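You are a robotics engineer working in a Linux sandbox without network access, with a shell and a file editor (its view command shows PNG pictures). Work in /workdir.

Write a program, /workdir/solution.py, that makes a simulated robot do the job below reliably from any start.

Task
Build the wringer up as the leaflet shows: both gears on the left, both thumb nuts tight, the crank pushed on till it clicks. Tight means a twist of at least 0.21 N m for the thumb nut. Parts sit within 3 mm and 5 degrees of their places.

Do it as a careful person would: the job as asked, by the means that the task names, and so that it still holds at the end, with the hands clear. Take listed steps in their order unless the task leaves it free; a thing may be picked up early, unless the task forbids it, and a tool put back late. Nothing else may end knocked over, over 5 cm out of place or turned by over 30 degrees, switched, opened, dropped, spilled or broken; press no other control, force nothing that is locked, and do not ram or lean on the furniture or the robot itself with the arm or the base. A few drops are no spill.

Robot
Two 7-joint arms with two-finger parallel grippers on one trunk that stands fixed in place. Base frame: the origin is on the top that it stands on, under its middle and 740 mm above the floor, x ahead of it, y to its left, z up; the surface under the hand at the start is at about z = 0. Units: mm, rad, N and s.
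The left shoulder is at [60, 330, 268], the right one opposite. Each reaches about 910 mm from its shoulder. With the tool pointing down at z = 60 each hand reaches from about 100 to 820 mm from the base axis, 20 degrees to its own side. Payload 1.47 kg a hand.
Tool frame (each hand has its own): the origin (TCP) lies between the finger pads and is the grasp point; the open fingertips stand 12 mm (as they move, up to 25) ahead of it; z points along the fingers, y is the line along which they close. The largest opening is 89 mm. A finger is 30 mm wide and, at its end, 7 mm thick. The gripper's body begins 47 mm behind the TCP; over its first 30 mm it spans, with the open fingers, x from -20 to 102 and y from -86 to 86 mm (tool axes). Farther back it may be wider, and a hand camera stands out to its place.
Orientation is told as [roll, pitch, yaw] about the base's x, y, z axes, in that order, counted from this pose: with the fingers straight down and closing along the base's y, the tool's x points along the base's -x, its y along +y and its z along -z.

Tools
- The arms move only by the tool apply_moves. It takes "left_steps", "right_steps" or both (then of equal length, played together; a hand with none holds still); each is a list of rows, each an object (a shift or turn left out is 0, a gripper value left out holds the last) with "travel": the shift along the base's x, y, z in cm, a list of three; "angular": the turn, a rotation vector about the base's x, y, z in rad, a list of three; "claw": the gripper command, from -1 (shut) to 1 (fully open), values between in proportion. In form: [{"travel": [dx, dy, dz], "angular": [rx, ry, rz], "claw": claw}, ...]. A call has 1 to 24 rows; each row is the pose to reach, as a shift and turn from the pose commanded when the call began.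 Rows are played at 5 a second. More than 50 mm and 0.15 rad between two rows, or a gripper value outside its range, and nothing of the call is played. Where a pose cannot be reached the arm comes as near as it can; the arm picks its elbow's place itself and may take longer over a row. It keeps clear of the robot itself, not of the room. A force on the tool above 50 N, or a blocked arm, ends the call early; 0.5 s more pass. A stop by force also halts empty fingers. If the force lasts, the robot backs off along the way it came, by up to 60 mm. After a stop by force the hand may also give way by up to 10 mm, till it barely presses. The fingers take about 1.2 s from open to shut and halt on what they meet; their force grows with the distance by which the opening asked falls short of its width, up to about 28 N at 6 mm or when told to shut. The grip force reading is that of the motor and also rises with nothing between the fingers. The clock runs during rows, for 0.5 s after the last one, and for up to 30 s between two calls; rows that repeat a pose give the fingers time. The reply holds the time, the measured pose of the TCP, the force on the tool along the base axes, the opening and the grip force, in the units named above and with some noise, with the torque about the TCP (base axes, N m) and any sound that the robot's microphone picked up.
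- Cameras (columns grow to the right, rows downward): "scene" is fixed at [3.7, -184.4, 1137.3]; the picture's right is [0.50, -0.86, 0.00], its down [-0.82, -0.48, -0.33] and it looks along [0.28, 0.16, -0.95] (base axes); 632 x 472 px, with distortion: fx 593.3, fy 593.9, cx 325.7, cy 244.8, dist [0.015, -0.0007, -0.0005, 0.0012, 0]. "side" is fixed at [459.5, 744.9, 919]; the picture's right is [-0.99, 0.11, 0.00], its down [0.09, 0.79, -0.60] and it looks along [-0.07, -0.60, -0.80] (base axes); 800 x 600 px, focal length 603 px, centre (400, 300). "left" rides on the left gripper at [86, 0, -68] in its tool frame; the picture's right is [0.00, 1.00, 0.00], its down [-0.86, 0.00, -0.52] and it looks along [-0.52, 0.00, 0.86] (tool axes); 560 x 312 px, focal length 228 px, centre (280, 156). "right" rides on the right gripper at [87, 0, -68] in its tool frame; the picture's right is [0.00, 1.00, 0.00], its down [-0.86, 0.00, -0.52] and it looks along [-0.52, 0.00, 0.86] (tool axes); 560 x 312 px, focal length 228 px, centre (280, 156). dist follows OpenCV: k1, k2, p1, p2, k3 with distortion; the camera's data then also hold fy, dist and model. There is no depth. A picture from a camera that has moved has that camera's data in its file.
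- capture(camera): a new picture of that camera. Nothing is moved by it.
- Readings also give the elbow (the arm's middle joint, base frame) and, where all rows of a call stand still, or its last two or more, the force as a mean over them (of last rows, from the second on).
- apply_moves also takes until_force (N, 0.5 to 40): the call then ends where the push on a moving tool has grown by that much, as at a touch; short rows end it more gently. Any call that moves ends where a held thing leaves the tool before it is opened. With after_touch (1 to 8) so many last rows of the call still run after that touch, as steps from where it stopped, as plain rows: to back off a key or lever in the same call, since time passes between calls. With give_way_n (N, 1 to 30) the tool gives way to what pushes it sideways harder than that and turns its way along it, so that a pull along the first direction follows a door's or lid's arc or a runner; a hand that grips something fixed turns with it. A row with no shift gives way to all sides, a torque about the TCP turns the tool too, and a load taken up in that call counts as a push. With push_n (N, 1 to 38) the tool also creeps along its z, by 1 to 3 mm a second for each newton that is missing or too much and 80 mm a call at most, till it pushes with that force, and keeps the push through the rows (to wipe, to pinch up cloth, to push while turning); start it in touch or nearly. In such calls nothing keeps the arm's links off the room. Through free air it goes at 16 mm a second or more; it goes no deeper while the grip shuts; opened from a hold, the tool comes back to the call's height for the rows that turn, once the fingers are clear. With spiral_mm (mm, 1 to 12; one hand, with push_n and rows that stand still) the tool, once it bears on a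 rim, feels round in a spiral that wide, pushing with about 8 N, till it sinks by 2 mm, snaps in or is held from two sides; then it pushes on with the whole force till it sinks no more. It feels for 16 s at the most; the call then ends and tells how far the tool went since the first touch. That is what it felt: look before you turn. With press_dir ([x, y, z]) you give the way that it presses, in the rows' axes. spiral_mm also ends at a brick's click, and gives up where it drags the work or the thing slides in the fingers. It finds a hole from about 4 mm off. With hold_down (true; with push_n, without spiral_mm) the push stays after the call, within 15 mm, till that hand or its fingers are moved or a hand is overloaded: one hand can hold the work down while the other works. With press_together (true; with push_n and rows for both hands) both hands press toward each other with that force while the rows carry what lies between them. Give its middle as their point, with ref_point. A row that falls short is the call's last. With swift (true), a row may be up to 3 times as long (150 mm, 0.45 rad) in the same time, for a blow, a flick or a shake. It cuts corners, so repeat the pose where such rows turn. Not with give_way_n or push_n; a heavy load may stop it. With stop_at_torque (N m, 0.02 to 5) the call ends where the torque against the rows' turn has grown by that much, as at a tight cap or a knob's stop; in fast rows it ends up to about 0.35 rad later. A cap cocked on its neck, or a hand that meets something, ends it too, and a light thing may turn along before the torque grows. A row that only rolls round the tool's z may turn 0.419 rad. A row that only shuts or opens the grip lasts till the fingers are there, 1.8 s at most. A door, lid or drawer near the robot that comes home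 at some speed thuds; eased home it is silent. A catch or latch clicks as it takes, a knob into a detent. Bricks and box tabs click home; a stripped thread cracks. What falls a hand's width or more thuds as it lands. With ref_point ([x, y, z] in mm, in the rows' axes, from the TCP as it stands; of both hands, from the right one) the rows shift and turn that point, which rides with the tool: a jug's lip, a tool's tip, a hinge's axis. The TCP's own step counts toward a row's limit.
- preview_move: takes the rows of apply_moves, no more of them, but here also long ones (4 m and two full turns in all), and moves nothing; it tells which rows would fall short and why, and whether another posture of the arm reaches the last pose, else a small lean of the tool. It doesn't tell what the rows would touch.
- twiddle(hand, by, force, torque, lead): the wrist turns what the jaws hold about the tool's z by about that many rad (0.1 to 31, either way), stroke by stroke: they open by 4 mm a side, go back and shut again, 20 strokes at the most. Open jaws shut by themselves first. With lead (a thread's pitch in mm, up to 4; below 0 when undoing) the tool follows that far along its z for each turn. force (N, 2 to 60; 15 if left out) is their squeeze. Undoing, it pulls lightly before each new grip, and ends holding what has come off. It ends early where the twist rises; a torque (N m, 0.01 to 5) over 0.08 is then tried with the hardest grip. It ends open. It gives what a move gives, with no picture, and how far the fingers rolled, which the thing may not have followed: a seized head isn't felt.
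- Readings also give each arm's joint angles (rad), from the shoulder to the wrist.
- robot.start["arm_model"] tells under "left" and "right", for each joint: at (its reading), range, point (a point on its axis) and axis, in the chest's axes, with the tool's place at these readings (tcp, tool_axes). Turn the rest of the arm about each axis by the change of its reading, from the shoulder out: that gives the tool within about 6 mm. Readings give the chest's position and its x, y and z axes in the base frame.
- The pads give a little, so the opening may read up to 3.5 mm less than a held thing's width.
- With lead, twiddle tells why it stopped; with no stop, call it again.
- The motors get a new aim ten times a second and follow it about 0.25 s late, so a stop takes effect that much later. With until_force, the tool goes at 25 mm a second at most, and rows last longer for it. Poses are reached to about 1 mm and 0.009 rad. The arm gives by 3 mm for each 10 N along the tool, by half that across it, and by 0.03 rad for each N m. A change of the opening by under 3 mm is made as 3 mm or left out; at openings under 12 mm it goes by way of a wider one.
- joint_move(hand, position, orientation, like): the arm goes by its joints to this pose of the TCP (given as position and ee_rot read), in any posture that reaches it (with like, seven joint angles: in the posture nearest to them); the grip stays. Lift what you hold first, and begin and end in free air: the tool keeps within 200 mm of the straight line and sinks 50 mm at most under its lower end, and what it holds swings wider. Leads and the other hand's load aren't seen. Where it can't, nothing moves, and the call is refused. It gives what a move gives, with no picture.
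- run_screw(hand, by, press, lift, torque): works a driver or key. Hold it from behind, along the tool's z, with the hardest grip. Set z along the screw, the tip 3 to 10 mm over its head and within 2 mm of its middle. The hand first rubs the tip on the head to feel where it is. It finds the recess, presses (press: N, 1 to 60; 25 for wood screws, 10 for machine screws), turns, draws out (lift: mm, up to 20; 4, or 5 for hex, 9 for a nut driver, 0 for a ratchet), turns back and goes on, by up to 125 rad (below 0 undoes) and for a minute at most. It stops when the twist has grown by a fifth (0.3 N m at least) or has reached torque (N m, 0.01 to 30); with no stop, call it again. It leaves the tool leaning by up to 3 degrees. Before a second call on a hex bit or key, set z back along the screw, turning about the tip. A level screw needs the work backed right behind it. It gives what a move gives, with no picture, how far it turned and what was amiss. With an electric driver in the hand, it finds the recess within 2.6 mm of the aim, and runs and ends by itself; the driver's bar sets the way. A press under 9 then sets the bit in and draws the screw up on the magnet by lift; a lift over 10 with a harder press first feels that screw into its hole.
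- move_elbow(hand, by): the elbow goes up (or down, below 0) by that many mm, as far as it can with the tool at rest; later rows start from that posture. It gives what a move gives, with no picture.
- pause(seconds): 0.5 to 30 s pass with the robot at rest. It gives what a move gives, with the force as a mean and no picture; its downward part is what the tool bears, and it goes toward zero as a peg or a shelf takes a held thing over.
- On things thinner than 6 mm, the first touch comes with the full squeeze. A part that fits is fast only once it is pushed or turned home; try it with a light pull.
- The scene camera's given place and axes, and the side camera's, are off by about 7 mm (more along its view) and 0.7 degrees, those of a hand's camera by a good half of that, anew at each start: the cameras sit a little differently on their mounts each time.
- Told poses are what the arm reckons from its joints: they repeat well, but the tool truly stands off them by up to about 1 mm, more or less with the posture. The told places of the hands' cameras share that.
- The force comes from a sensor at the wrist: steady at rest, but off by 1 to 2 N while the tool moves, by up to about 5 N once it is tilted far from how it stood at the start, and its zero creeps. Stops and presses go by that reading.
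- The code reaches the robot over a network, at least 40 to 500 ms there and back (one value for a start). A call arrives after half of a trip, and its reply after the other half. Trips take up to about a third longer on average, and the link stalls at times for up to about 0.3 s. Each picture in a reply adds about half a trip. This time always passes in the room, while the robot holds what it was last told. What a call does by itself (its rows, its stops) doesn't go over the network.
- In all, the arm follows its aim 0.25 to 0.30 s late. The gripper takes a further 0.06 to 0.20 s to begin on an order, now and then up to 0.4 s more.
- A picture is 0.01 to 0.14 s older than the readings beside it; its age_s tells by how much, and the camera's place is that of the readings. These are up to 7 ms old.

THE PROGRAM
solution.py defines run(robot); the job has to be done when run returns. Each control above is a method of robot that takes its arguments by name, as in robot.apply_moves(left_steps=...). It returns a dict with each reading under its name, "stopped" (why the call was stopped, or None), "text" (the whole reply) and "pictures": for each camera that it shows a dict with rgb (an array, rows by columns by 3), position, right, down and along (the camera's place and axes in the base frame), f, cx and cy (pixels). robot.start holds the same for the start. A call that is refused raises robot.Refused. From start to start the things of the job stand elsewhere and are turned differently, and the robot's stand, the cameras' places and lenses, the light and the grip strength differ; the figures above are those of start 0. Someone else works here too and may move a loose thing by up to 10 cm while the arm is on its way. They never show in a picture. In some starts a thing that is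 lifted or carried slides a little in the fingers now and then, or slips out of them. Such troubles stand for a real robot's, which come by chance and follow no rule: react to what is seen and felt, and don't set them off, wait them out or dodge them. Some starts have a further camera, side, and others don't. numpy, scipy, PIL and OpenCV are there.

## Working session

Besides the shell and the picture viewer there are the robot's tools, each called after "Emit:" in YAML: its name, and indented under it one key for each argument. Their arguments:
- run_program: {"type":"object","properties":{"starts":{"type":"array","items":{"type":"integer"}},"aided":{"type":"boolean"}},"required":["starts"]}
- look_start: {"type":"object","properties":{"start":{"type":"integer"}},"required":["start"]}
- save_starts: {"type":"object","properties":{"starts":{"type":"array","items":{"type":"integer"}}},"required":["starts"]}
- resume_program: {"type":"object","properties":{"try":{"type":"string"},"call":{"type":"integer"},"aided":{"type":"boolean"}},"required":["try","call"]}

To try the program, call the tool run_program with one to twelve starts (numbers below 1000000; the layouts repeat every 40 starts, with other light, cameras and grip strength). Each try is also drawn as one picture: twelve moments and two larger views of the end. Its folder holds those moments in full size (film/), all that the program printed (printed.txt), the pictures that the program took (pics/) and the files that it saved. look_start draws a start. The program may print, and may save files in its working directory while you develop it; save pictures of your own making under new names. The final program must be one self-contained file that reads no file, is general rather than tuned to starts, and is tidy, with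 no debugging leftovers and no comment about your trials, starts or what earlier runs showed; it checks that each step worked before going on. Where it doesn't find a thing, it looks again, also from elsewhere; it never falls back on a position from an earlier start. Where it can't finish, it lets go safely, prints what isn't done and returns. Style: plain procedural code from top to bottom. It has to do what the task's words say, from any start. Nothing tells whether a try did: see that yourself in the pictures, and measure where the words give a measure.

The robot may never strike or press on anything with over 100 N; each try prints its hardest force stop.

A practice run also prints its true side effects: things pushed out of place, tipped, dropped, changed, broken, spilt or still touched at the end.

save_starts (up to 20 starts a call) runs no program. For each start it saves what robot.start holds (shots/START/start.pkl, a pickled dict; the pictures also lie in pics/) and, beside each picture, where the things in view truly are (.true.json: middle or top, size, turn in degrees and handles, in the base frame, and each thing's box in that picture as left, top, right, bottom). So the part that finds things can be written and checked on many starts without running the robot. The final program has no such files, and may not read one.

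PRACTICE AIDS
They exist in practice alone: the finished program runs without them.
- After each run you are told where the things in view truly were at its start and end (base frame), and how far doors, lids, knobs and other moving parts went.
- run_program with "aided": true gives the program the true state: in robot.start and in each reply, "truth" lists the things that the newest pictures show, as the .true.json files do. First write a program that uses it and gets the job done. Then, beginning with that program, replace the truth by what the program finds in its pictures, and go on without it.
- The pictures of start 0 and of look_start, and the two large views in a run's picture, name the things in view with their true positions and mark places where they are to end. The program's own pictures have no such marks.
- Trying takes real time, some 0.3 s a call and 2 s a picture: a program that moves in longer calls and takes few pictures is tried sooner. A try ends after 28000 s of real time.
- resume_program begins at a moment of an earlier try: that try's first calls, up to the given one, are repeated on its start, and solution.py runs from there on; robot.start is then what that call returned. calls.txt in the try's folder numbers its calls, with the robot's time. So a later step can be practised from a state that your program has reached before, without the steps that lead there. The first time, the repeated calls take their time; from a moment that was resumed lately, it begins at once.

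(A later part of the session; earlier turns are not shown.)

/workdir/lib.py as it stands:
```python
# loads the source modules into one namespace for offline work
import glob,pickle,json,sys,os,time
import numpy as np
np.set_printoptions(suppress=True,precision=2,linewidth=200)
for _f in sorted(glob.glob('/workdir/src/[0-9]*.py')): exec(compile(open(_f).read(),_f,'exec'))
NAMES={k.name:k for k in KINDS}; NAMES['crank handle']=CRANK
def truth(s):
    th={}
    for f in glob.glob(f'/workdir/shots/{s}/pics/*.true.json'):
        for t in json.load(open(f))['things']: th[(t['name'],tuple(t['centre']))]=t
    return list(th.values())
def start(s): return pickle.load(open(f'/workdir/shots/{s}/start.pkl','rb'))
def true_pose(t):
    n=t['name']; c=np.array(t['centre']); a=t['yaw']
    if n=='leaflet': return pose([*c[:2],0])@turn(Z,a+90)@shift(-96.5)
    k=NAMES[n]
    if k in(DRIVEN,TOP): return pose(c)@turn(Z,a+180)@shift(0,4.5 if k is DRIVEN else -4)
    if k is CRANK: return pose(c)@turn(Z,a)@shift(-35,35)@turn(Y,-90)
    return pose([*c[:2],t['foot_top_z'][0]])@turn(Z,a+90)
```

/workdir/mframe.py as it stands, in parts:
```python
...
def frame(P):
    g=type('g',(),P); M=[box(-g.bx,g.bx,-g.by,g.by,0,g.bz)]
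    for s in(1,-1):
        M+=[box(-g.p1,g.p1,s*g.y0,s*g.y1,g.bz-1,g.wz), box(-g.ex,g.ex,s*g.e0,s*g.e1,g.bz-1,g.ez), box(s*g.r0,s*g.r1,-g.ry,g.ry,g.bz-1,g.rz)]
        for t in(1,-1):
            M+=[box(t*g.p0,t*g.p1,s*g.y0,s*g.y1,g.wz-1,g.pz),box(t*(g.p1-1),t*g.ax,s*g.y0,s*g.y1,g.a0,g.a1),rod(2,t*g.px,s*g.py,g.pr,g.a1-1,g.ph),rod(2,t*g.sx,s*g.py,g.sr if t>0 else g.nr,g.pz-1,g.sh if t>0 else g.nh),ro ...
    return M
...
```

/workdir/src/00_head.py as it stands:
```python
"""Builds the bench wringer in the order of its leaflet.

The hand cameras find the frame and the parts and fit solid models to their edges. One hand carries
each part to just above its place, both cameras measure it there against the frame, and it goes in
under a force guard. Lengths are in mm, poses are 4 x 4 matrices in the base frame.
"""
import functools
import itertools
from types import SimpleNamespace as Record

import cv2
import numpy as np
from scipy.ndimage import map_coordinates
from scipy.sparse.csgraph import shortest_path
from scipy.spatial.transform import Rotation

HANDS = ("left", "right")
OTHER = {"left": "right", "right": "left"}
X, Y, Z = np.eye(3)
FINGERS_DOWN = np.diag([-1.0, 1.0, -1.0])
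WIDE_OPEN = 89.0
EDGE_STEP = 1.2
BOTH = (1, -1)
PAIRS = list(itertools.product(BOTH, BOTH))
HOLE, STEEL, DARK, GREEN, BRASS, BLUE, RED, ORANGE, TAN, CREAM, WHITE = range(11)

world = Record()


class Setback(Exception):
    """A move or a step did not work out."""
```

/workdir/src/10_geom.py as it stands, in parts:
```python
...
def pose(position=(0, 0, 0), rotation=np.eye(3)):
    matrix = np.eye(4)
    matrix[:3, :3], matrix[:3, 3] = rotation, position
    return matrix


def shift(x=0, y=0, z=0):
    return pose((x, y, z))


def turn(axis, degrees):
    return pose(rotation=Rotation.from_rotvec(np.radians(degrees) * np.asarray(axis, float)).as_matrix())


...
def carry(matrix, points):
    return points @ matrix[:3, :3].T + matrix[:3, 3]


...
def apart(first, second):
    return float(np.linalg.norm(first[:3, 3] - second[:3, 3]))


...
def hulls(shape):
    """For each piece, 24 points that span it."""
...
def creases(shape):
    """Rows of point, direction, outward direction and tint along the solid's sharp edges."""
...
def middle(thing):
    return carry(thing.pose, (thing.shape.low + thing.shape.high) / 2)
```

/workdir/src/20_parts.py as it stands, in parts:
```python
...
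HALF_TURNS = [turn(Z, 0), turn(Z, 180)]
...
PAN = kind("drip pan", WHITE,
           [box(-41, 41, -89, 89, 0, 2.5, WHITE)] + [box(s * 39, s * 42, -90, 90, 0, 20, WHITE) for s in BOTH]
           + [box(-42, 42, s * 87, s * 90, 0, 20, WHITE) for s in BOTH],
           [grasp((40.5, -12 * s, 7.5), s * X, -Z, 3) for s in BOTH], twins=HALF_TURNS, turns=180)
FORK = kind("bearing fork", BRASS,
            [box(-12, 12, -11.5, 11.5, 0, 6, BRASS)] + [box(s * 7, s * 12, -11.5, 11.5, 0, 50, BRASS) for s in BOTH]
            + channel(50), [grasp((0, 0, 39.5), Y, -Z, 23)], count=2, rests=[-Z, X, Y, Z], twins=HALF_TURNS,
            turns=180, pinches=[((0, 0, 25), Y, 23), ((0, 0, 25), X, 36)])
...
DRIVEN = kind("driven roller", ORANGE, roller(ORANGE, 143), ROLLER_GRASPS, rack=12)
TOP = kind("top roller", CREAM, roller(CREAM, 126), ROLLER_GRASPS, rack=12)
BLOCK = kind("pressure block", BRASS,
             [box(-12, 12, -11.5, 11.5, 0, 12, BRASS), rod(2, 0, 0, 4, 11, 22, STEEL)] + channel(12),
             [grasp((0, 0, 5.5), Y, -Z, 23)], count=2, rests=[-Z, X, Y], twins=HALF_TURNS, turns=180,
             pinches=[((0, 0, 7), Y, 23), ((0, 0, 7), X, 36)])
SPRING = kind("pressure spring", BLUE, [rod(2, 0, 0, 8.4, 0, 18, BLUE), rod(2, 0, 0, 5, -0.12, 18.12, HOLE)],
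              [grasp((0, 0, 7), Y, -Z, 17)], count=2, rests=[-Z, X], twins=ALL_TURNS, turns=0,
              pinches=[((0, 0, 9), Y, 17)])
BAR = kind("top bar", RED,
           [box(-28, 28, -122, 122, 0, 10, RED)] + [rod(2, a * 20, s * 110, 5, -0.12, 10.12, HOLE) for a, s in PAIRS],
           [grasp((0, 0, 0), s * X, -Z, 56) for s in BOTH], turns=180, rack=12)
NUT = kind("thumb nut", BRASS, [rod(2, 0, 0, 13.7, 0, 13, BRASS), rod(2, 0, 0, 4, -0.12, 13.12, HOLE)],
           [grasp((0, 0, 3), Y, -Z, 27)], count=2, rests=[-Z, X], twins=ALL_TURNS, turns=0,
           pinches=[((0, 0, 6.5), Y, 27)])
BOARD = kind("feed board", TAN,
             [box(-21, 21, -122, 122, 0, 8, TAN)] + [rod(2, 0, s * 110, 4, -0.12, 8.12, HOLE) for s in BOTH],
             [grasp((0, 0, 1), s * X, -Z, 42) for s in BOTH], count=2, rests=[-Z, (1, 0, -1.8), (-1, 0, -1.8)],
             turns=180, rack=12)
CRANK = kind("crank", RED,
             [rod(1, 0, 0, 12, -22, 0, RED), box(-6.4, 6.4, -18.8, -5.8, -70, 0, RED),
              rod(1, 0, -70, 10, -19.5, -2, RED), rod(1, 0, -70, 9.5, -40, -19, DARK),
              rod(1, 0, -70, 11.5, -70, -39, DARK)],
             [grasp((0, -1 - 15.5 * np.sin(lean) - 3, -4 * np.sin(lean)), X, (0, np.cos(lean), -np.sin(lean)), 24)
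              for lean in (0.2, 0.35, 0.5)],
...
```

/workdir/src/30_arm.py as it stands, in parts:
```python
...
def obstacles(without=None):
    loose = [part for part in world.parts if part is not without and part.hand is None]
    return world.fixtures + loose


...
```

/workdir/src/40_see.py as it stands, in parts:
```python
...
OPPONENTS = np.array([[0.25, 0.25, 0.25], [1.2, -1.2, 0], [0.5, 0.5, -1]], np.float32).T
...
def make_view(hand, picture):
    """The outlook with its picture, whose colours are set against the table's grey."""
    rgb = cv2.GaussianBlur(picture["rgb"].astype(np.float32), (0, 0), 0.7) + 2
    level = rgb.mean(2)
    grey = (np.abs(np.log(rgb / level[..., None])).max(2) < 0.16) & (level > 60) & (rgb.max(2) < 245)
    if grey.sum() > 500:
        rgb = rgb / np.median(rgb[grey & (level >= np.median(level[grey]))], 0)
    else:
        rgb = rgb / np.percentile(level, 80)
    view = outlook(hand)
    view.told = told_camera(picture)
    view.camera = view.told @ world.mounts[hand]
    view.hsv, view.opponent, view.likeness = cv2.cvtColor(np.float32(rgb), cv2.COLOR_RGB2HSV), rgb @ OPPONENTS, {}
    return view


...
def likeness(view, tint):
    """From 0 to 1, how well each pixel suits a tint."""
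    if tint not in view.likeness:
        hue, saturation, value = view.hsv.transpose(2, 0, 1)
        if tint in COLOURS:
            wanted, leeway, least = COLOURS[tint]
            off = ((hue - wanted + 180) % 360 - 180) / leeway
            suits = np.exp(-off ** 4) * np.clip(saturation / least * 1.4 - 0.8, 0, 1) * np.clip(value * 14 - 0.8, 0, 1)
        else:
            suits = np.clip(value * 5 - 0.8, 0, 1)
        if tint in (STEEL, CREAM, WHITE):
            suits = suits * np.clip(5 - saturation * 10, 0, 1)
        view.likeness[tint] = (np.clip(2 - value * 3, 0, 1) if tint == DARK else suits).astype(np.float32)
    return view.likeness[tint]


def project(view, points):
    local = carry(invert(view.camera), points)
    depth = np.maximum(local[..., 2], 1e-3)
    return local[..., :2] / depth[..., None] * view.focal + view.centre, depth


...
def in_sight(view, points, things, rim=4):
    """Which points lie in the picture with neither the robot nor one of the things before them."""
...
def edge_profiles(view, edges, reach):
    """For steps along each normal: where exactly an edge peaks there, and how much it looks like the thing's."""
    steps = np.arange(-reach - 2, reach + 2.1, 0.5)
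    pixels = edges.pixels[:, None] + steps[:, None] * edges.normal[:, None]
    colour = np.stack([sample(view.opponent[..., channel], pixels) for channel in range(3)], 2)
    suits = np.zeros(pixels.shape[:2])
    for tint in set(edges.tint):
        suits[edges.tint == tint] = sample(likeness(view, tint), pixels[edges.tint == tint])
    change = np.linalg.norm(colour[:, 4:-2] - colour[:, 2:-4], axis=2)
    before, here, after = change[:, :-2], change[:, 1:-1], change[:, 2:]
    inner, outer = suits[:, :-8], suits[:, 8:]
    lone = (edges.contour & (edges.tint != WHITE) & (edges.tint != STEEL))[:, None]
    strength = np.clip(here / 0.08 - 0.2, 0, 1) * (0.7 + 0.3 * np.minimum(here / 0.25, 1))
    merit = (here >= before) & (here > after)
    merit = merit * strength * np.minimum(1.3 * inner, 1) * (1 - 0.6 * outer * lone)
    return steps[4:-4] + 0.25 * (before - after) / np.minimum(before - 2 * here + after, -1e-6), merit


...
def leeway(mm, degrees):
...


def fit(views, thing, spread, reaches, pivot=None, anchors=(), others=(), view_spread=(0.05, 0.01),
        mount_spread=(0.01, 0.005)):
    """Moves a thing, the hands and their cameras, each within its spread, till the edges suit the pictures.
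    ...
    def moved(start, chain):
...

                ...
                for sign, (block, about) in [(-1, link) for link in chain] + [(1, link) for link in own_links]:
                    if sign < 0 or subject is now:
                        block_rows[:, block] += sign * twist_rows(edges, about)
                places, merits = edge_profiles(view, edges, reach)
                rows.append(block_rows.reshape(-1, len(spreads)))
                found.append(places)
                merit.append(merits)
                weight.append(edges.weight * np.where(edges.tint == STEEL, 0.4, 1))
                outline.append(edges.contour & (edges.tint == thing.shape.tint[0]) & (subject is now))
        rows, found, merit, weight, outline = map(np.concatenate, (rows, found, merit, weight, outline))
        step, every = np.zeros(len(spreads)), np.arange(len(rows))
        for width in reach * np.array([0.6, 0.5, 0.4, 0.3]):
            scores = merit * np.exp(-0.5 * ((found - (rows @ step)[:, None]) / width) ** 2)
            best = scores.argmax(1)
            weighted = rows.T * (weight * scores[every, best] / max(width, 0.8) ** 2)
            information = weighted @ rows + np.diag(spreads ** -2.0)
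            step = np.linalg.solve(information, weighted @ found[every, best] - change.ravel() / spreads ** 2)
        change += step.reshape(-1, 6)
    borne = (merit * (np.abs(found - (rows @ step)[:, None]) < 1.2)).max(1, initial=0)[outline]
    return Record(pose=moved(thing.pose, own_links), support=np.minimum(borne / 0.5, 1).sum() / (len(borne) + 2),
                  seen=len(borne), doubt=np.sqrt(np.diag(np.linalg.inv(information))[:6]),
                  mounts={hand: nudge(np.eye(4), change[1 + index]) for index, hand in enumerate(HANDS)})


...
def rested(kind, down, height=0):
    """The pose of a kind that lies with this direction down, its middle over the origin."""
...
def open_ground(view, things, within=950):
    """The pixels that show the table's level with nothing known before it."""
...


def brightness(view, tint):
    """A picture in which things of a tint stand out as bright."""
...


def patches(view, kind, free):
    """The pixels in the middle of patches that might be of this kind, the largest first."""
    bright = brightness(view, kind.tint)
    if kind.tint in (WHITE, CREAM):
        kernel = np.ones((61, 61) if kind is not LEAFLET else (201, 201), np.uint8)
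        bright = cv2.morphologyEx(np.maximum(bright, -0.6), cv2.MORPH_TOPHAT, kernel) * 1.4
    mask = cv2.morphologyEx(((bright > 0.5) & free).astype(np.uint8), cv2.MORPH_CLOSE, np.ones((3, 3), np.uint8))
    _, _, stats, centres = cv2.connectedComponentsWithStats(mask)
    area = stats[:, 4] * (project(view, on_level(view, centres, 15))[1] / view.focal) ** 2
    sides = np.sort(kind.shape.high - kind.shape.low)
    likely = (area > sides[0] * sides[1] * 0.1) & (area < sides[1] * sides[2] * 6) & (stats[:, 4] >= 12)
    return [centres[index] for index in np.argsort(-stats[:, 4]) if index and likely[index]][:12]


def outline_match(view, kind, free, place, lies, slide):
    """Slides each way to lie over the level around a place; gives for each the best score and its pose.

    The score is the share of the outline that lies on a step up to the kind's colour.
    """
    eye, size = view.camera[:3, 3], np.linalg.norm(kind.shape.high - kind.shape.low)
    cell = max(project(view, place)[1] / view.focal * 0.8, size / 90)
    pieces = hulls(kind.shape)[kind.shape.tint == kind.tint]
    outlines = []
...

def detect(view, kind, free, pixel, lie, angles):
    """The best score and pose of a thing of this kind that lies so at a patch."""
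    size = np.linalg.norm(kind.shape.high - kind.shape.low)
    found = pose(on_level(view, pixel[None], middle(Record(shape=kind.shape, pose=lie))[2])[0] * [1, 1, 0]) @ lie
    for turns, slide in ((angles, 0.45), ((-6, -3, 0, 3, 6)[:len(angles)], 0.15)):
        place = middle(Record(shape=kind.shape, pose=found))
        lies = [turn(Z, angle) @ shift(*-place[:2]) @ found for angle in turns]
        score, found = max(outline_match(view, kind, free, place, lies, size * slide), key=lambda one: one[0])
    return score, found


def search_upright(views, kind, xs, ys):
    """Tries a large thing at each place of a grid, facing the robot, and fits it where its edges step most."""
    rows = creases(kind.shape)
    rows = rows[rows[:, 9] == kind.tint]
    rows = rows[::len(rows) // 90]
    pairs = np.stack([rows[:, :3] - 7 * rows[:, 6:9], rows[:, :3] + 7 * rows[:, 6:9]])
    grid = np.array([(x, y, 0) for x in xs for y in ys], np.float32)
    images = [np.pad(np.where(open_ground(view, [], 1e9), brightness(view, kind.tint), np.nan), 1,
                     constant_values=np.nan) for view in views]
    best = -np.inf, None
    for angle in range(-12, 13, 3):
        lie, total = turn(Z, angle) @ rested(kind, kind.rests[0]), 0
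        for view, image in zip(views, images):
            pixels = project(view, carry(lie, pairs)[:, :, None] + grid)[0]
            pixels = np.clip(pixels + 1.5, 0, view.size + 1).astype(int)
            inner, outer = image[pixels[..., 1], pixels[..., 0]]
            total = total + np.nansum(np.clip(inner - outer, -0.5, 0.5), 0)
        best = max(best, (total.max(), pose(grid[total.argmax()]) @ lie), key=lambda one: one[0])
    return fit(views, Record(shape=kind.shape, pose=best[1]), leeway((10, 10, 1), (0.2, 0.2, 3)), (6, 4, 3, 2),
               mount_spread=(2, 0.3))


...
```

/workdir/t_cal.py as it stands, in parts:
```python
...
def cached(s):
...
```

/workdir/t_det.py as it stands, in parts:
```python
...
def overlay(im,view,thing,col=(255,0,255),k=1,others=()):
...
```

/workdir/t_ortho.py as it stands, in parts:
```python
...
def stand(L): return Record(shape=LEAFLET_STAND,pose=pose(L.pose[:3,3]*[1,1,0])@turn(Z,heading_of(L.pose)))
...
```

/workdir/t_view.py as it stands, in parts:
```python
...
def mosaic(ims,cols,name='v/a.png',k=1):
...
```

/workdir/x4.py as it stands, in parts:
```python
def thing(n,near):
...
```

View /workdir/v/a.png

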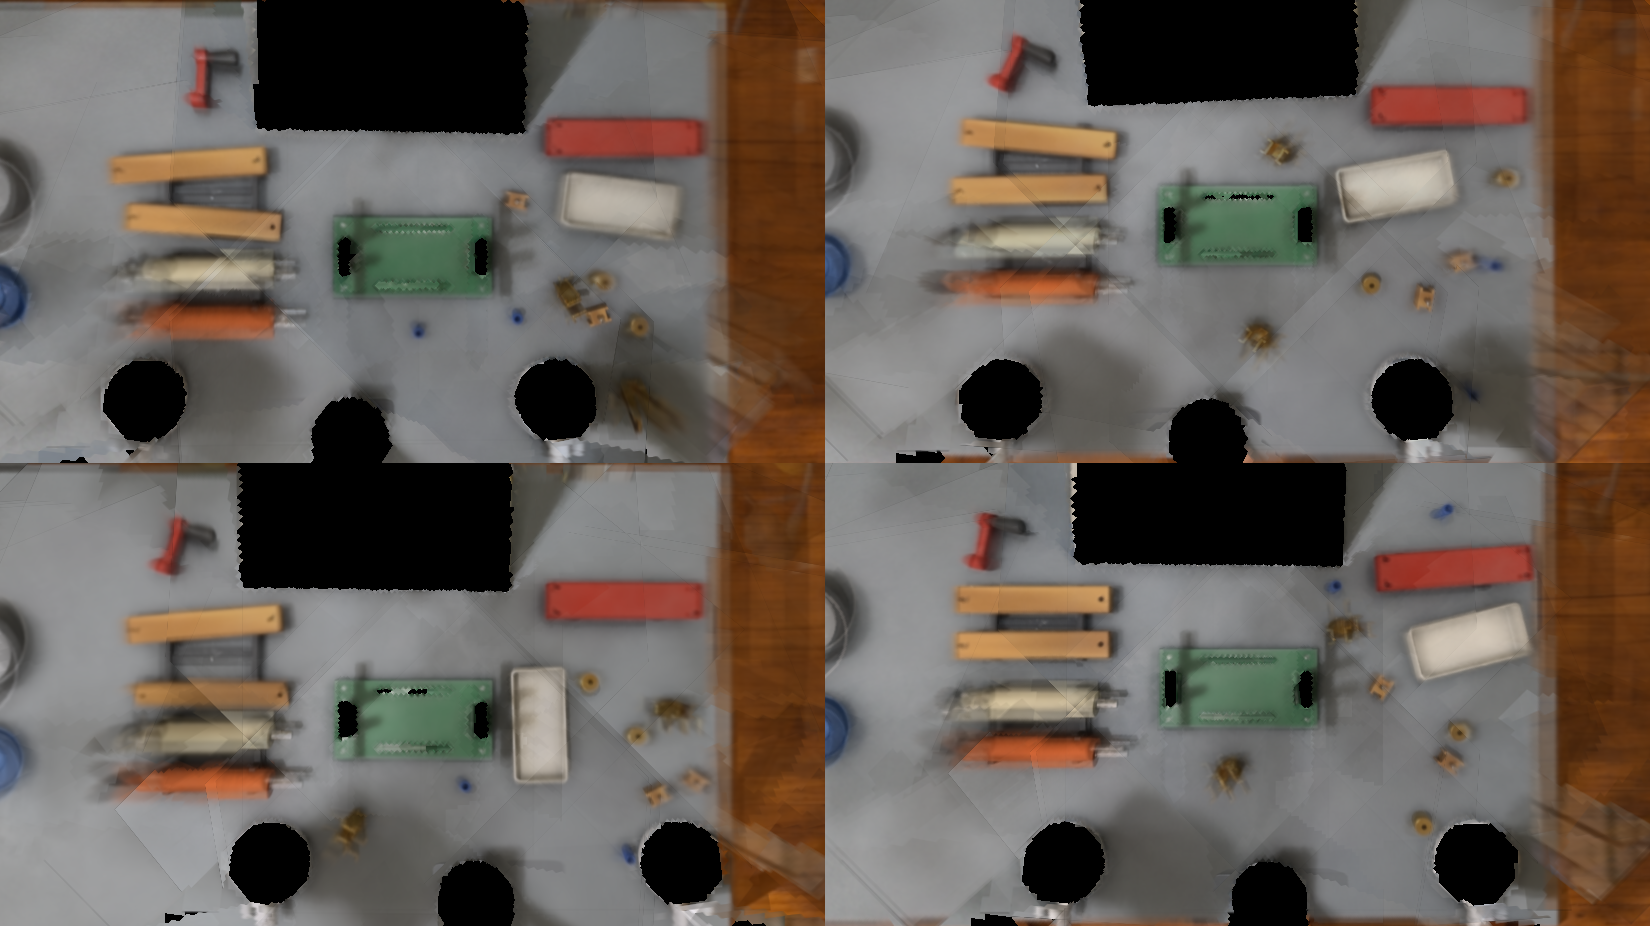

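```bash
cd /workdir; python3 - <<'E'
s=open('src/40_see.py').read()
a=s.index('def patches(');b=s.index('def outline_match(')
s=s[:a]+s[b:]
a=s.index('def detect(');b=s.index('def search_upright')
s=s[:a]+'''def detect(view, kind, free, near, lie, angles, slide):
    """The best score and pose of a thing of this kind that lies so near a place."""
    found = shift(*near[:2]) @ lie
    for turns, reach in ((angles, slide), ((-6, -3, 0, 3, 6) if len(angles) > 1 else (0,), 8)):
        place = middle(Record(shape=kind.shape, pose=found))
        lies = [turn(Z, angle) @ shift(*-place[:2]) @ found for angle in turns]
        score, found = max(outline_match(view, kind, free, place, lies, reach), key=lambda one: one[0])
    return score, found


'''+s[b:]
open('src/40_see.py','w').write(s)
E
cat > src/45_map.py <<'E'


# ---------------------------------------------------------------- the map of the table

def new_part(kind, place=None):
    return Record(kind=kind, shape=kind.shape, pose=place, hand=None, sure=False, seat=None, support=0)


def heading_of(matrix):
    return np.degrees(np.arctan2(-matrix[0, 1], matrix[1, 1]))


def tall_things(without=None):
    return [thing for thing in obstacles(without) if thing.shape.high[2] > 45]


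def overhead(views, height):
    """The mean of the views as seen from straight above, sharp at one height, without the known things."""
    xs, ys = np.arange(0, 800, MAP_CELL), world.frame.pose[1, 3] + np.arange(-WORK_SPAN, WORK_SPAN, MAP_CELL)
    points = np.stack(np.broadcast_arrays(xs[:, None], ys, float(height)), 2)
    total, weights = 0, 1e-9
    for view in views:
        pixels, depth = project(view, points)
        pixels = pixels.astype(np.float32)
        weight = cv2.remap(open_ground(view, obstacles()).astype(np.float32), pixels, None, cv2.INTER_LINEAR)
        weight = (weight * (depth > 50) * (300 / np.maximum(depth, 100)) ** 2)[..., None]
        total = total + weight * cv2.remap(cv2.cvtColor(view.hsv, cv2.COLOR_HSV2RGB), pixels, None, cv2.INTER_LINEAR)
        weights = weights + weight
    return Record(points=points, known=weights[..., 0] > 0.01, likeness={},
                  hsv=cv2.cvtColor(np.float32(total / weights), cv2.COLOR_RGB2HSV))


def table_top(views):
    """Which cells of the map lie on the table."""
    plan = overhead(views, 0)
    grey = cv2.erode(np.uint8(plan.known & (plan.hsv[..., 1] < 0.3)), np.ones((5, 5), np.uint8))
    outline = max(cv2.findContours(grey, cv2.RETR_EXTERNAL, cv2.CHAIN_APPROX_SIMPLE)[0], key=cv2.contourArea)
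    return cv2.fillConvexPoly(0 * grey, cv2.convexHull(outline), 1) > 0


def leads(views, kind):
    """Places where the map shows a patch of a kind's colour and size, the likeliest first."""
    size = kind.shape.high - kind.shape.low
    large = size[1] > 100
    plan = overhead(views, middle(new_part(kind, rested(kind, kind.rests[0], kind.rack)))[2] if large else 10)
    bright = brightness(plan, kind.tint)
    if kind.tint in (WHITE, CREAM):
        bright = np.clip(bright - np.median(bright[plan.known]), -0.2, 1)
    bright = np.float32(bright * plan.known * world.table)
    extent = np.array([min(size[1], 190), size[0]] if large else [min(size[0], 20)] * 2) / MAP_CELL
    scores = []
    for angle in range(0, 180, 6) if large else (0,):
        core, whole = (cv2.fillConvexPoly(np.zeros((111, 111), np.float32),
                                          np.int32(cv2.boxPoints(((55, 55), extent + rim, angle)).round()), 1)
                       for rim in (0, 9))
        scores.append(cv2.filter2D(bright, -1, core / core.sum() - 0.7 * (whole - core) / (whole - core).sum()))
    scores, places = np.max(scores, 0), []
    while len(places) < 10 and scores.max() > 0.06:
        places.append(plan.points[np.unravel_index(scores.argmax(), scores.shape)])
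        print_score.append(scores.max())
        scores[np.linalg.norm(plan.points - places[-1], axis=2) < (60 if large else 26)] = 0
    return places


def showing(views, thing, most=4):
    """The nearest views in which a good part of the thing is in sight."""
    points = carry(thing.pose, creases(thing.shape)[::12, :3])
    shares = [in_sight(view, points, tall_things(thing)).mean() for view in views]
    ranges = [apart(view.camera, thing.pose) / max(share, 0.01) for view, share in zip(views, shares)]
    return [views[index] for index in np.argsort(ranges)[:most] if shares[index] > 0.45]


def examine(views, part, reaches=(5, 3, 2), slide=6):
    """Fits a lying part to the views that show it; tells whether there were any."""
    views = showing(views, part)
    if views:
        loose = part.kind.rack > 0
        upright = pose(middle(part)) @ turn(Z, heading_of(part.pose))
        spread = leeway((slide, slide, 2 if loose else 0.4), (0.7, 2, 4) if loose else (0.5, 0.5, 10))
        result = fit(views, part, spread, reaches, upright, others=tall_things(part), view_spread=(0.6, 0.08))
        part.pose, part.support = result.pose, result.support
    return bool(views)


def identify(views, place, kinds, slide=22):
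    """The part, of one of these kinds and lying in any way, that suits the last view best near a place."""
    free, guesses = open_ground(views[-1], obstacles()), []
    for kind in kinds:
        for down, height in itertools.product(kind.rests, {kind.rack, 0}):
            angles = np.arange(0, max(kind.turns, 1) if down @ Z < -0.99 else 360, 10)
            score, found = detect(views[-1], kind, free, place, rested(kind, down, height), angles, slide)
            guesses.append((score, new_part(kind, found)))
    guesses = [(score,part) for score, part in sorted(guesses, key=lambda guess: -guess[0])[:6] if score > 0.2]
    return [(score,part) for score,part in guesses if examine(views, part)]
E
sed -i 's/^EDGE_STEP = 1.2/EDGE_STEP = 1.2\nMAP_CELL = 2.5\nWORK_SPAN = 570/' src/00_head.py
sed -i 's/loose = \[part for part in world.parts if part is not without and part.hand is None\]/loose = [part for part in world.parts if part is not without and part.sure and part.hand is None]/' src/30_arm.py
cat > t_map.py <<'E'
from t_ortho import *
import lib
for s in map(int,sys.argv[1:]):
    data,th,V,fr,L=cached(s); world.fixtures+=[fr,stand(L)]; world.frame=fr
    VV=[v for v,d in zip(V,data) if d[0] in('frame','survey')]; world.table=table_top(VV)
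    T=[new_part(NAMES[t['name']],true_pose(t)) for t in th if t['name']!='leaflet']
    for ks in ([BOARD],[BAR],[DRIVEN],[TOP],[PAN],[CRANK],[FORK,BLOCK,NUT],[SPRING]):
        t0=time.time(); lib.print_score=sc=[]; P=leads(VV,ks[0]); mine=[p for p in T if p.kind in ks]
        print(s,ks[0].name,round(time.time()-t0,1),' '.join(f'{c:.2f}/{min(np.linalg.norm(middle(m)[:2]-p[:2]) for m in mine):.0f}' for p,c in zip(P,sc)))
        for m in mine:
            c=[v for v,d in zip(V,data) if NAMES.get(d[0]) is m.kind and np.linalg.norm(project(v,middle(m))[0]-v.centre)<15]
            if c:
                G=identify(c[:1],middle(m)+[4,-3,0],ks); G.sort(key=lambda g:-g[1].support)
                print('     ',m.kind.name,' | '.join(f'{g.kind.name.split()[-1]}{np.degrees(np.arccos(min(1,g.pose[2,2]))):.0f} {a:.2f} {g.support:.2f} d{np.linalg.norm(middle(g)-middle(m)):.0f}' for a,g in G[:4]))
        for m in mine: m.sure=True; world.parts.append(m)
E
python3 t_map.py 3 10 > o1.txt & python3 t_map.py 27 12 > o2.txt; wait; cat o1.txt o2.txt
```

```text
3 feed board 2.3 0.82/29 0.81/27 0.81/32 0.79/34 0.55/89 0.55/87 0.54/92 0.52/94 0.39/740 0.39/769
      feed board board1 0.82 0.98 d1 | board1 0.81 0.98 d2 | board20 0.79 0.89 d3 | board20 0.79 0.89 d3
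      feed board board0 0.80 0.99 d1 | board1 0.81 0.99 d1 | board19 0.80 0.90 d3 | board19 0.80 0.90 d3
3 top bar 1.3 0.87/27 0.86/35 0.58/87 0.57/95 0.28/147 0.28/155 0.22/122 0.22/112 0.21/84 0.21/84
      top bar bar0 0.75 0.96 d1 | bar1 0.81 0.93 d2
3 driven roller 1.7 0.79/7 0.53/67 0.49/54 0.29/126 0.25/114 0.25/849 0.24/815 0.18/873 0.17/62 0.16/61
      driven roller roller0 0.84 0.99 d2 | roller0 0.89 0.99 d2
3 top roller 2.2 0.97/3 0.65/62 0.60/59 0.57/653 0.38/596 0.37/122 0.36/119 0.35/711 0.31/609 0.30/425
      top roller roller0 0.94 0.94 d9 | roller1 0.91 0.94 d9
3 drip pan 2.2 0.87/3 0.54/58 0.50/63 0.34/972 0.33/778 0.31/503 0.30/311 0.30/744 0.29/64 0.28/688
      drip pan pan0 0.82 0.90 d1
3 crank 2.2 0.79/43 0.68/37 0.48/24 0.11/404 0.10/581 0.10/664 0.08/713 0.06/368 0.06/402
      crank crank90 0.56 0.91 d1 | crank90 0.51 0.75 d32 | crank90 0.37 0.67 d1
3 bearing fork 1.4 0.85/2 0.80/2 0.79/3 0.77/4 0.74/4 0.62/13 0.52/23 0.50/47 0.47/49 0.43/17
      bearing fork fork0 0.57 0.88 d1 | fork180 0.49 0.84 d1 | block90 0.39 0.55 d18 | block90 0.38 0.38 d13
      bearing fork block90 0.38 0.68 d14 | nut90 0.40 0.63 d12 | block90 0.41 0.40 d12
      pressure block block0 0.59 0.90 d1 | block90 0.35 0.61 d7 | nut90 0.32 0.58 d6 | nut0 0.38 0.45 d5
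      pressure block block0 0.46 0.92 d1 | block90 0.27 0.68 d7 | nut90 0.21 0.63 d6
      thumb nut nut0 0.45 0.91 d1 | block90 0.25 0.47 d15 | nut90 0.31 0.31 d9
      thumb nut nut0 0.43 0.92 d1 | block90 0.30 0.48 d12 | nut90 0.31 0.29 d9
3 pressure spring 2.1 0.86/3 0.77/3
      pressure spring spring0 0.30 0.68 d2
      pressure spring spring0 0.53 0.93 d1
10 feed board 2.3 0.84/29 0.83/29 0.81/31 0.80/31 0.57/89 0.56/90 0.53/91 0.52/91 0.30/804 0.28/149
      feed board board0 0.66 0.99 d2 | board0 0.63 0.99 d1 | board22 0.74 0.89 d1 | board22 0.74 0.88 d1
      feed board board0 0.71 0.99 d1 | board0 0.74 0.99 d2 | board22 0.75 0.89 d2 | board22 0.75 0.88 d2
10 top bar 1.8 0.86/28 0.85/32 0.57/92 0.57/88 0.28/152 0.28/148 0.23/114 0.23/112 0.21/126 0.21/127
      top bar bar1 0.81 0.95 d2 | bar0 0.73 0.95 d1
10 driven roller 2.2 0.83/7 0.59/67 0.53/56 0.33/127 0.26/116 0.23/815 0.22/838 0.19/858 0.16/58 0.15/58
      driven roller roller0 0.78 0.99 d8 | roller0 0.85 0.99 d9
10 top roller 2.1 0.97/1 0.62/59 0.62/64 0.55/575 0.36/614 0.35/543 0.35/506 0.33/124 0.31/119 0.27/207
      top roller roller0 0.94 0.98 d3 | roller0 0.92 0.98 d1
10 drip pan 1.1 0.85/4 0.52/65 0.44/58 0.30/403 0.29/347 0.27/61 0.26/677 0.26/57 0.25/743 0.25/62
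      drip pan pan0 0.83 0.90 d1
10 crank 2.3 0.71/42 0.70/43 0.61/26 0.11/64 0.10/380 0.09/671 0.09/341 0.08/706 0.08/365 0.07/331
      crank crank90 0.52 0.89 d1 | crank90 0.51 0.55 d33 | crank90 0.36 0.54 d2
10 bearing fork 2.1 0.89/1 0.85/0 0.79/6 0.75/5 0.72/11 0.69/4 0.46/333 0.43/16 0.29/205 0.21/190
      pressure block block0 0.44 0.86 d1 | block90 0.24 0.43 d1 | nut0 0.28 0.29 d5 | nut90 0.45 0.28 d8
      pressure block block0 0.58 0.92 d1 | block90 0.32 0.63 d7 | nut90 0.30 0.40 d4 | nut0 0.31 0.37 d4
      thumb nut nut0 0.59 0.93 d1 | block90 0.28 0.52 d16 | nut90 0.37 0.34 d8
      thumb nut nut0 0.68 0.96 d1 | nut90 0.39 0.44 d8 | block90 0.33 0.35 d17
10 pressure spring 1.7 0.66/1 0.36/2
      pressure spring spring0 0.35 0.87 d2
27 feed board 2.3 0.84/27 0.83/28 0.82/32 0.80/33 0.56/89 0.56/87 0.54/92 0.53/93 0.30/114 0.30/819
      feed board board30 0.88 0.99 d10 | board30 0.88 0.99 d10 | board33 0.71 0.95 d18 | board33 0.71 0.93 d18
      feed board board1 0.70 0.99 d1 | board1 0.68 0.99 d1 | board19 0.71 0.90 d3 | board19 0.71 0.89 d3
27 top bar 2.5 0.88/28 0.88/32 0.59/88 0.58/92 0.29/152 0.29/148 0.22/122 0.22/113 0.21/126 0.21/119
      top bar bar0 0.84 0.98 d1 | bar0 0.85 0.98 d1
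27 driven roller 1.8 0.82/7 0.61/67 0.52/53 0.35/127 0.28/841 0.27/113 0.26/822 0.19/868 0.17/56 0.16/809
      driven roller roller0 0.79 0.99 d9 | roller0 0.84 0.99 d9
27 top roller 2.2 0.88/3 0.61/59 0.57/509 0.51/61 0.38/119 0.35/538 0.34/543 0.32/129 0.30/494 0.28/199
      top roller roller0 0.93 0.98 d0 | roller0 0.95 0.97 d2
27 drip pan 2.0 0.83/2 0.47/58 0.45/62 0.35/598 0.33/576 0.31/372 0.28/336 0.28/655 0.27/369 0.27/70
      drip pan pan0 0.81 0.89 d1
27 crank 2.1 0.74/39 0.69/40 0.59/25 0.12/64 0.08/384 0.07/407 0.07/385 0.07/593
      crank crank90 0.66 0.90 d0 | crank90 0.61 0.75 d33 | crank90 0.41 0.57 d1
27 bearing fork 2.3 0.90/2 0.88/1 0.80/3 0.78/7 0.73/2 0.72/7 0.64/399 0.64/230 0.61/26 0.60/20
      bearing fork 
      bearing fork fork1 0.76 0.92 d1 | fork179 0.66 0.77 d1 | block0 0.43 0.56 d16 | block90 0.43 0.55 d7
      pressure block block0 0.60 0.92 d1 | nut90 0.32 0.39 d4 | nut0 0.30 0.39 d5 | block90 0.32 0.33 d11
      thumb nut nut0 0.71 0.96 d0 | block90 0.35 0.47 d15 | nut90 0.38 0.27 d8
      thumb nut nut0 0.45 0.96 d1 | block90 0.25 0.42 d12 | nut90 0.28 0.36 d8
27 pressure spring 2.2 0.80/2 0.75/2
      pressure spring spring0 0.69 0.93 d1
12 feed board 1.7 0.88/31 0.87/29 0.86/30 0.85/30 0.58/89 0.58/91 0.58/90 0.56/90 0.29/151 0.29/809
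      feed board board1 0.68 0.99 d1 | board1 0.77 0.98 d2 | board20 0.81 0.89 d2 | board20 0.81 0.89 d2
      feed board board1 0.70 0.99 d1 | board1 0.78 0.99 d2 | board20 0.82 0.89 d2 | board20 0.82 0.88 d2
12 top bar 2.2 0.84/29 0.84/31 0.57/89 0.57/92 0.28/152 0.28/149 0.22/121 0.22/119 0.21/124 0.21/121
      top bar bar0 0.65 0.94 d2 | bar0 0.71 0.92 d3
12 driven roller 1.7 0.83/10 0.57/70 0.55/50 0.40/825 0.31/809 0.31/130 0.28/110 0.27/845 0.17/798 0.16/60
      driven roller roller0 0.79 0.99 d9 | roller0 0.84 0.99 d10
12 top roller 2.2 0.98/4 0.66/56 0.61/683 0.60/64 0.43/646 0.40/725 0.39/116 0.37/124 0.33/598 0.33/757
      top roller roller0 0.91 0.99 d8 | roller0 0.87 0.99 d1
12 drip pan 1.1 0.90/4 0.55/58 0.55/65 0.32/512 0.29/60 0.29/466 0.27/687 0.26/62 0.26/867 0.25/118
      drip pan pan0 0.76 0.88 d2
12 crank 1.6 0.73/40 0.68/45 0.66/26 0.20/58 0.10/798 0.09/345 0.08/710
      crank crank90 0.46 0.70 d1 | crank90 0.30 0.45 d1 | crank90 0.43 0.43 d33
12 bearing fork 1.8 0.90/1 0.85/1 0.81/2 0.77/2 0.76/6 0.74/3 0.53/24 0.34/24 0.23/351 0.22/246
      bearing fork block90 0.39 0.50 d9 | nut90 0.34 0.49 d12
      bearing fork fork1 0.71 0.86 d1 | fork180 0.56 0.78 d1 | block0 0.43 0.69 d14 | block90 0.36 0.67 d7
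      pressure block block0 0.67 0.97 d1 | block90 0.29 0.67 d7 | nut0 0.36 0.54 d5 | nut90 0.23 0.53 d6
      pressure block block0 0.53 0.95 d1 | nut90 0.30 0.47 d6 | nut0 0.38 0.41 d5 | block90 0.33 0.34 d11
      thumb nut nut0 0.47 0.96 d2 | nut90 0.28 0.34 d8
12 pressure spring 1.5 0.84/1 0.83/2
      pressure spring spring0 0.29 0.92 d1
      pressure spring spring0 0.66 0.84 d1
```

```bash
cd /workdir; cat > t_crop.py <<'E'
from t_ortho import *
ims=[]
for s in (3,27,12):
    data,th,V,fr,L=cached(s); world.fixtures+=[fr,stand(L)]; world.frame=fr
    for t in th:
        if t['name']=='bearing fork':
            m=new_part(FORK,true_pose(t))
            for v,d in zip(V,data):
                if d[0]=='bearing fork' and np.linalg.norm(project(v,middle(m))[0]-v.centre)<15:
                    free=open_ground(v,obstacles()); im=d[2]['rgb'][...,::-1].copy(); im[~free]//=2; overlay(im,v,m); ims.append(im)
                    print(s,t['centre'],len(showing([v],m)),detect(v,FORK,free,middle(m),rested(FORK,-Z),np.arange(0,180,10),22)[0],examine([v],m),m.support)
mosaic(ims,3)
E
python3 t_crop.py
```

```text
3 [69.0, -455.0, 25.0] 1 0.5664330720901489 True 0.8804309699512073
3 [231.0, -345.0, 25.0] 1 0.10226218402385712 True 0.5706573634793508
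27 [124.0, 194.0, 25.0] 1 -0.35575684905052185 True 0.2526889725184767
27 [306.0, -312.0, 25.0] 1 0.75650954246521 True 0.9240118455881579
12 [209.0, 64.0, 25.0] 1 -0.0028470822144299746 True 0.32485689132087553
12 [435.0, -114.0, 25.0] 1 0.7308339476585388 True 0.8605242064618032
```

View /workdir/v/a.png

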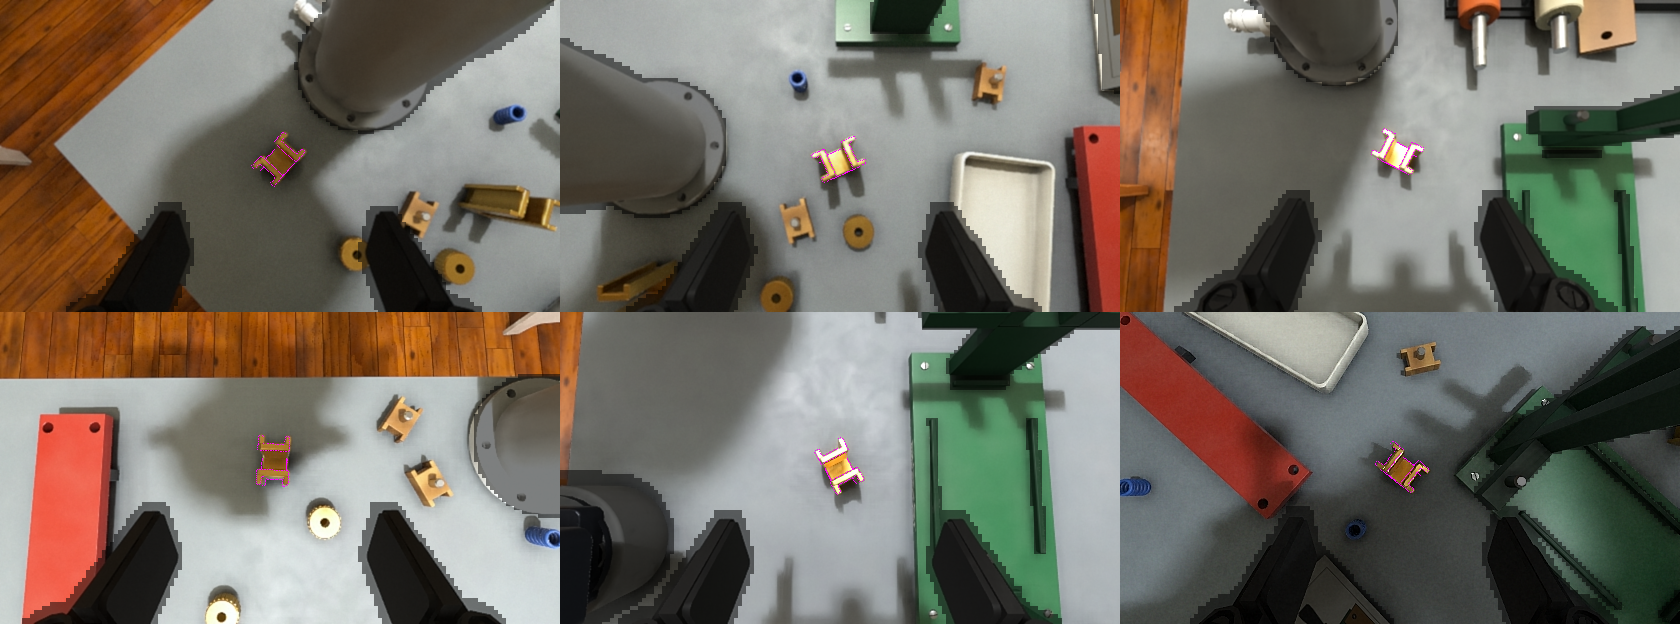

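```bash
cd /workdir; python3 - <<'E'
s=open('src/40_see.py').read()
s=s.replace('''    view.hsv, view.opponent, view.likeness = cv2.cvtColor(np.float32(rgb), cv2.COLOR_RGB2HSV), rgb @ OPPONENTS, {}
''','''    view.hsv, view.opponent, view.likeness = cv2.cvtColor(np.float32(rgb), cv2.COLOR_RGB2HSV), rgb @ OPPONENTS, {}
    view.glare = np.clip(level / 25 - 7.9, 0, 1) * np.clip(view.hsv[..., 2] * 8 - 9, 0, 1)
''')
s=s.replace('''        if tint in (STEEL, CREAM, WHITE):
''','''        if tint in (BRASS, RED, TAN, CREAM):
            suits = np.maximum(suits, view.glare)
        if tint in (STEEL, CREAM, WHITE):
''')
s=s.replace('''    strength = np.clip(here / 0.08 - 0.2, 0, 1) * (0.7 + 0.3 * np.minimum(here / 0.25, 1))
''','''    strength = here / np.clip(colour[:, 4:-4, 0] + 0.3, 0.5, 1)
    strength = np.clip(strength / 0.08 - 0.2, 0, 1) * (0.7 + 0.3 * np.minimum(strength / 0.25, 1))
''')
s=s.replace('''                outline.append(edges.contour & (edges.tint == thing.shape.tint[0]) & (subject is now))''','''                outline.append(edges.contour * np.where(edges.tint == thing.shape.tint[0], 1, 0.5) * (subject is now))''')
s=s.replace('''.max(1, initial=0)[outline]
    return Record(pose=moved(thing.pose, own_links), support=np.minimum(borne / 0.5, 1).sum() / (len(borne) + 2),
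                  seen=len(borne), doubt''','''.max(1, initial=0)
    return Record(pose=moved(thing.pose, own_links), support=np.minimum(borne / 0.5, 1) @ outline / (outline.sum() + 2),
                  seen=outline.sum(), doubt''')
open('src/40_see.py','w').write(s)
s=open('src/45_map.py').read()
s=s.replace("likeness={},\n","likeness={}, glare=0,\n")
a=s.index('def leads(');b=s.index('def showing(')
s=s[:a]+'''def leads(views, kind):
    """Places where the map shows a patch of a kind's colour and size, the likeliest first."""
    points = carry(rested(kind, kind.rests[0], kind.rack), hulls(kind.shape)[kind.shape.tint == kind.tint])
    extent = np.ptp(points, axis=(0, 1))[:2]
    large = extent.max() > 60
    plan = overhead(views, points[..., 2].mean() if large else 10)
    bright = brightness(plan, kind.tint)
    if kind.tint in (WHITE, CREAM):
        bright = np.clip(bright - np.median(bright[plan.known]), -0.2, 1)
    bright, extent = np.float32(bright * plan.known * world.table), extent if large else np.minimum(extent, 20)
    scores = []
    for angle in range(0, 180, 6 if large else 180):
        core, whole = (cv2.fillConvexPoly(np.zeros((121, 121), np.float32), np.int32(
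            cv2.boxPoints(((60, 60), extent / MAP_CELL + rim, angle)).round()), 1) for rim in (0, 9))
        scores.append(cv2.filter2D(bright, -1, core / core.sum() - 0.7 * (whole - core) / (whole - core).sum()))
    scores, places = np.max(scores, 0), []
    while len(places) < 12 and scores.max() > 0.08:
        places.append(plan.points[np.unravel_index(scores.argmax(), scores.shape)])
        scores[np.linalg.norm(plan.points - places[-1], axis=2) < (40 if large else 26)] = 0
    return places


'''+s[b:]
a=s.index('def identify(')
s=s[:a]+'''def identify(views, place, kinds, slide):
    """The part, of one of these kinds and lying in any way, that suits the views best near a place."""
    guesses = []
    for view, kind in itertools.product(views, kinds):
        free = open_ground(view, obstacles())
        for down, height in itertools.product(kind.rests, {kind.rack, 0}):
            angles = np.arange(0, max(kind.turns, 1) if down @ Z < -0.99 else 360, 10)
            score, found = detect(view, kind, free, place, rested(kind, down, height), angles, slide)
            guesses.append((score, new_part(kind, found)))
            if kind in (DRIVEN, TOP):
                guesses.append((score, new_part(kind, found @ HALF_TURNS[1])))
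    parts = [part for _, part in sorted(guesses, key=lambda guess: -guess[0])[:6 * len(views)] if examine(views, part)]
    return parts
'''
open('src/45_map.py','w').write(s)
s=open('t_map.py').read()
s=s.replace("f'{c:.2f}/{min(np.linalg.norm(middle(m)[:2]-p[:2]) for m in mine):.0f}' for p,c in zip(P,sc)","f'{min(np.linalg.norm(middle(m)[:2]-p[:2]) for m in mine):.0f}' for p in P[:len(mine)+1]")
s=s.replace("identify(c[:1],middle(m)+[4,-3,0],ks); G.sort(key=lambda g:-g[1].support)","identify(c[:1],min(P,key=lambda p:np.linalg.norm(p-middle(m))),ks,22 if len(ks)>1 or ks[0] is SPRING else 35); G.sort(key=lambda g:-g.support)")
s=s.replace(" {a:.2f} {g.support:.2f} d{np.linalg.norm(middle(g)-middle(m)):.0f}' for a,g in G[:4]"," {g.support:.2f} d{np.linalg.norm(middle(g)-middle(m)):.0f}' for g in G[:3]").replace("print('     ',m.kind.name,","print('  ',")
open('t_map.py','w').write(s)
E
python3 t_map.py 3 10 > o1.txt & python3 t_map.py 27 12 > o2.txt; wait; cat o1.txt o2.txt
```

```text
3 feed board 1.9 1 2 42
   board1 0.99 d1 | board1 0.99 d2 | board19 0.90 d3
   board1 0.99 d1 | board1 0.99 d1 | board19 0.90 d3
3 top bar 2.1 3 43
   bar1 0.96 d1 | bar1 0.94 d2
3 driven roller 1.4 7 47
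   roller1 0.93 d2 | roller0 0.92 d2 | roller1 0.84 d10
3 top roller 2.2 3 42
   roller1 0.92 d2 | roller1 0.92 d1 | roller0 0.83 d9
3 drip pan 2.1 3 43
   pan0 0.91 d1
3 crank 2.2 24 48
   crank90 0.84 d1 | crank90 0.64 d32 | crank90 0.55 d1
3 bearing fork 2.3 2 2 3 4 4 13 49
   fork0 0.92 d1 | fork180 0.87 d1 | block90 0.57 d14
   fork0 0.78 d1 | fork180 0.77 d1 | block90 0.68 d14
   block0 0.92 d1 | nut90 0.64 d6 | fork0 0.55 d14
   block0 0.93 d1 | block90 0.66 d7 | nut90 0.65 d6
   nut0 0.92 d1 | block90 0.43 d15 | nut90 0.33 d9
   nut0 0.94 d1 | block90 0.42 d12 | nut90 0.33 d9
3 pressure spring 2.2 3 3
   spring0 0.74 d2 | spring90 0.47 d1
   spring0 0.93 d1 | spring90 0.30 d2
10 feed board 2.1 2 2 42
   board0 0.99 d2 | board0 0.99 d1 | board22 0.89 d1
   board0 0.99 d1 | board0 0.94 d3 | board22 0.89 d2
10 top bar 2.3 2 38
   bar0 0.95 d1 | bar1 0.94 d2
10 driven roller 2.5 7 47
   roller0 0.97 d4 | roller0 0.97 d2 | roller0 0.86 d8
10 top roller 2.2 1 39
   roller0 0.96 d2 | roller0 0.96 d3 | roller0 0.86 d8
10 drip pan 2.1 4 45
   pan0 0.90 d1
10 crank 2.2 23 49
   crank90 0.56 d46 | crank90 0.45 d46 | crank90 0.43 d33
10 bearing fork 2.2 1 0 6 5 12 4 14
   block0 0.89 d1 | fork0 0.49 d14 | block90 0.46 d1
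   block0 0.93 d1 | block90 0.53 d7 | fork0 0.52 d15
   nut0 0.93 d1 | nut90 0.36 d8 | block0 0.32 d5
   nut0 0.96 d1 | nut90 0.46 d8 | block90 0.32 d16
10 pressure spring 2.2 1 2
   spring0 0.87 d2 | spring90 0.36 d2
27 feed board 1.8 3 1 39
   board30 0.99 d10 | board30 0.99 d10 | board33 0.94 d18
   board1 0.99 d1 | board1 0.99 d1 | board19 0.90 d4
27 top bar 2.0 2 38
   bar0 0.98 d0 | bar1 0.98 d1
27 driven roller 2.4 7 47
   roller1 0.95 d3 | roller0 0.94 d1 | roller0 0.87 d9
27 top roller 2.2 3 39
   roller0 0.94 d0 | roller0 0.93 d2 | roller0 0.89 d8
27 drip pan 2.1 2 42
   pan0 0.89 d1
27 crank 1.9 25 51
   crank90 0.85 d0 | crank90 0.62 d33 | crank90 0.51 d46
27 bearing fork 2.0 2 1 7 3 2 7 230
   fork0 0.69 d0 | block0 0.68 d15 | nut0 0.58 d19
   fork1 0.93 d1 | fork179 0.78 d1 | block0 0.63 d14
   block0 0.93 d1 | nut90 0.45 d4 | nut0 0.43 d5
   nut0 0.96 d0 | block90 0.38 d15 | block90 0.34 d11
   nut0 0.96 d1 | nut90 0.32 d8 | fork180 0.24 d19
27 pressure spring 2.3 2 2
   spring0 0.93 d1 | spring90 0.40 d1
12 feed board 2.2 1 2 41
   board1 0.99 d1 | board1 0.97 d2 | board20 0.90 d2
   board1 0.99 d2 | board1 0.99 d1 | board20 0.89 d2
12 top bar 2.3 1 41
   bar0 0.95 d3 | bar0 0.94 d2
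12 driven roller 2.3 7 47
   roller0 0.98 d1 | roller0 0.97 d3 | roller0 0.86 d9
12 top roller 1.9 2 38
   roller0 0.98 d1 | roller1 0.97 d3 | roller0 0.91 d8
12 drip pan 2.0 4 44
   pan0 0.32 d50
12 crank 2.5 25 50
   crank90 0.70 d1 | crank90 0.36 d1 | crank90 0.31 d33
12 bearing fork 1.9 1 1 2 5 6 7 22
   fork1 0.67 d0 | block0 0.65 d15 | block90 0.60 d7
   fork1 0.86 d1 | fork180 0.79 d1 | block0 0.68 d14
   block0 0.97 d1 | block90 0.58 d7 | nut90 0.56 d6
   block0 0.96 d1 | fork1 0.61 d14 | nut90 0.53 d7
   nut0 0.96 d2 | nut90 0.35 d8 | block90 0.35 d17
12 pressure spring 2.4 1 2
   spring0 0.93 d1 | spring90 0.33 d2
   spring0 0.84 d1 | spring90 0.27 d2
```

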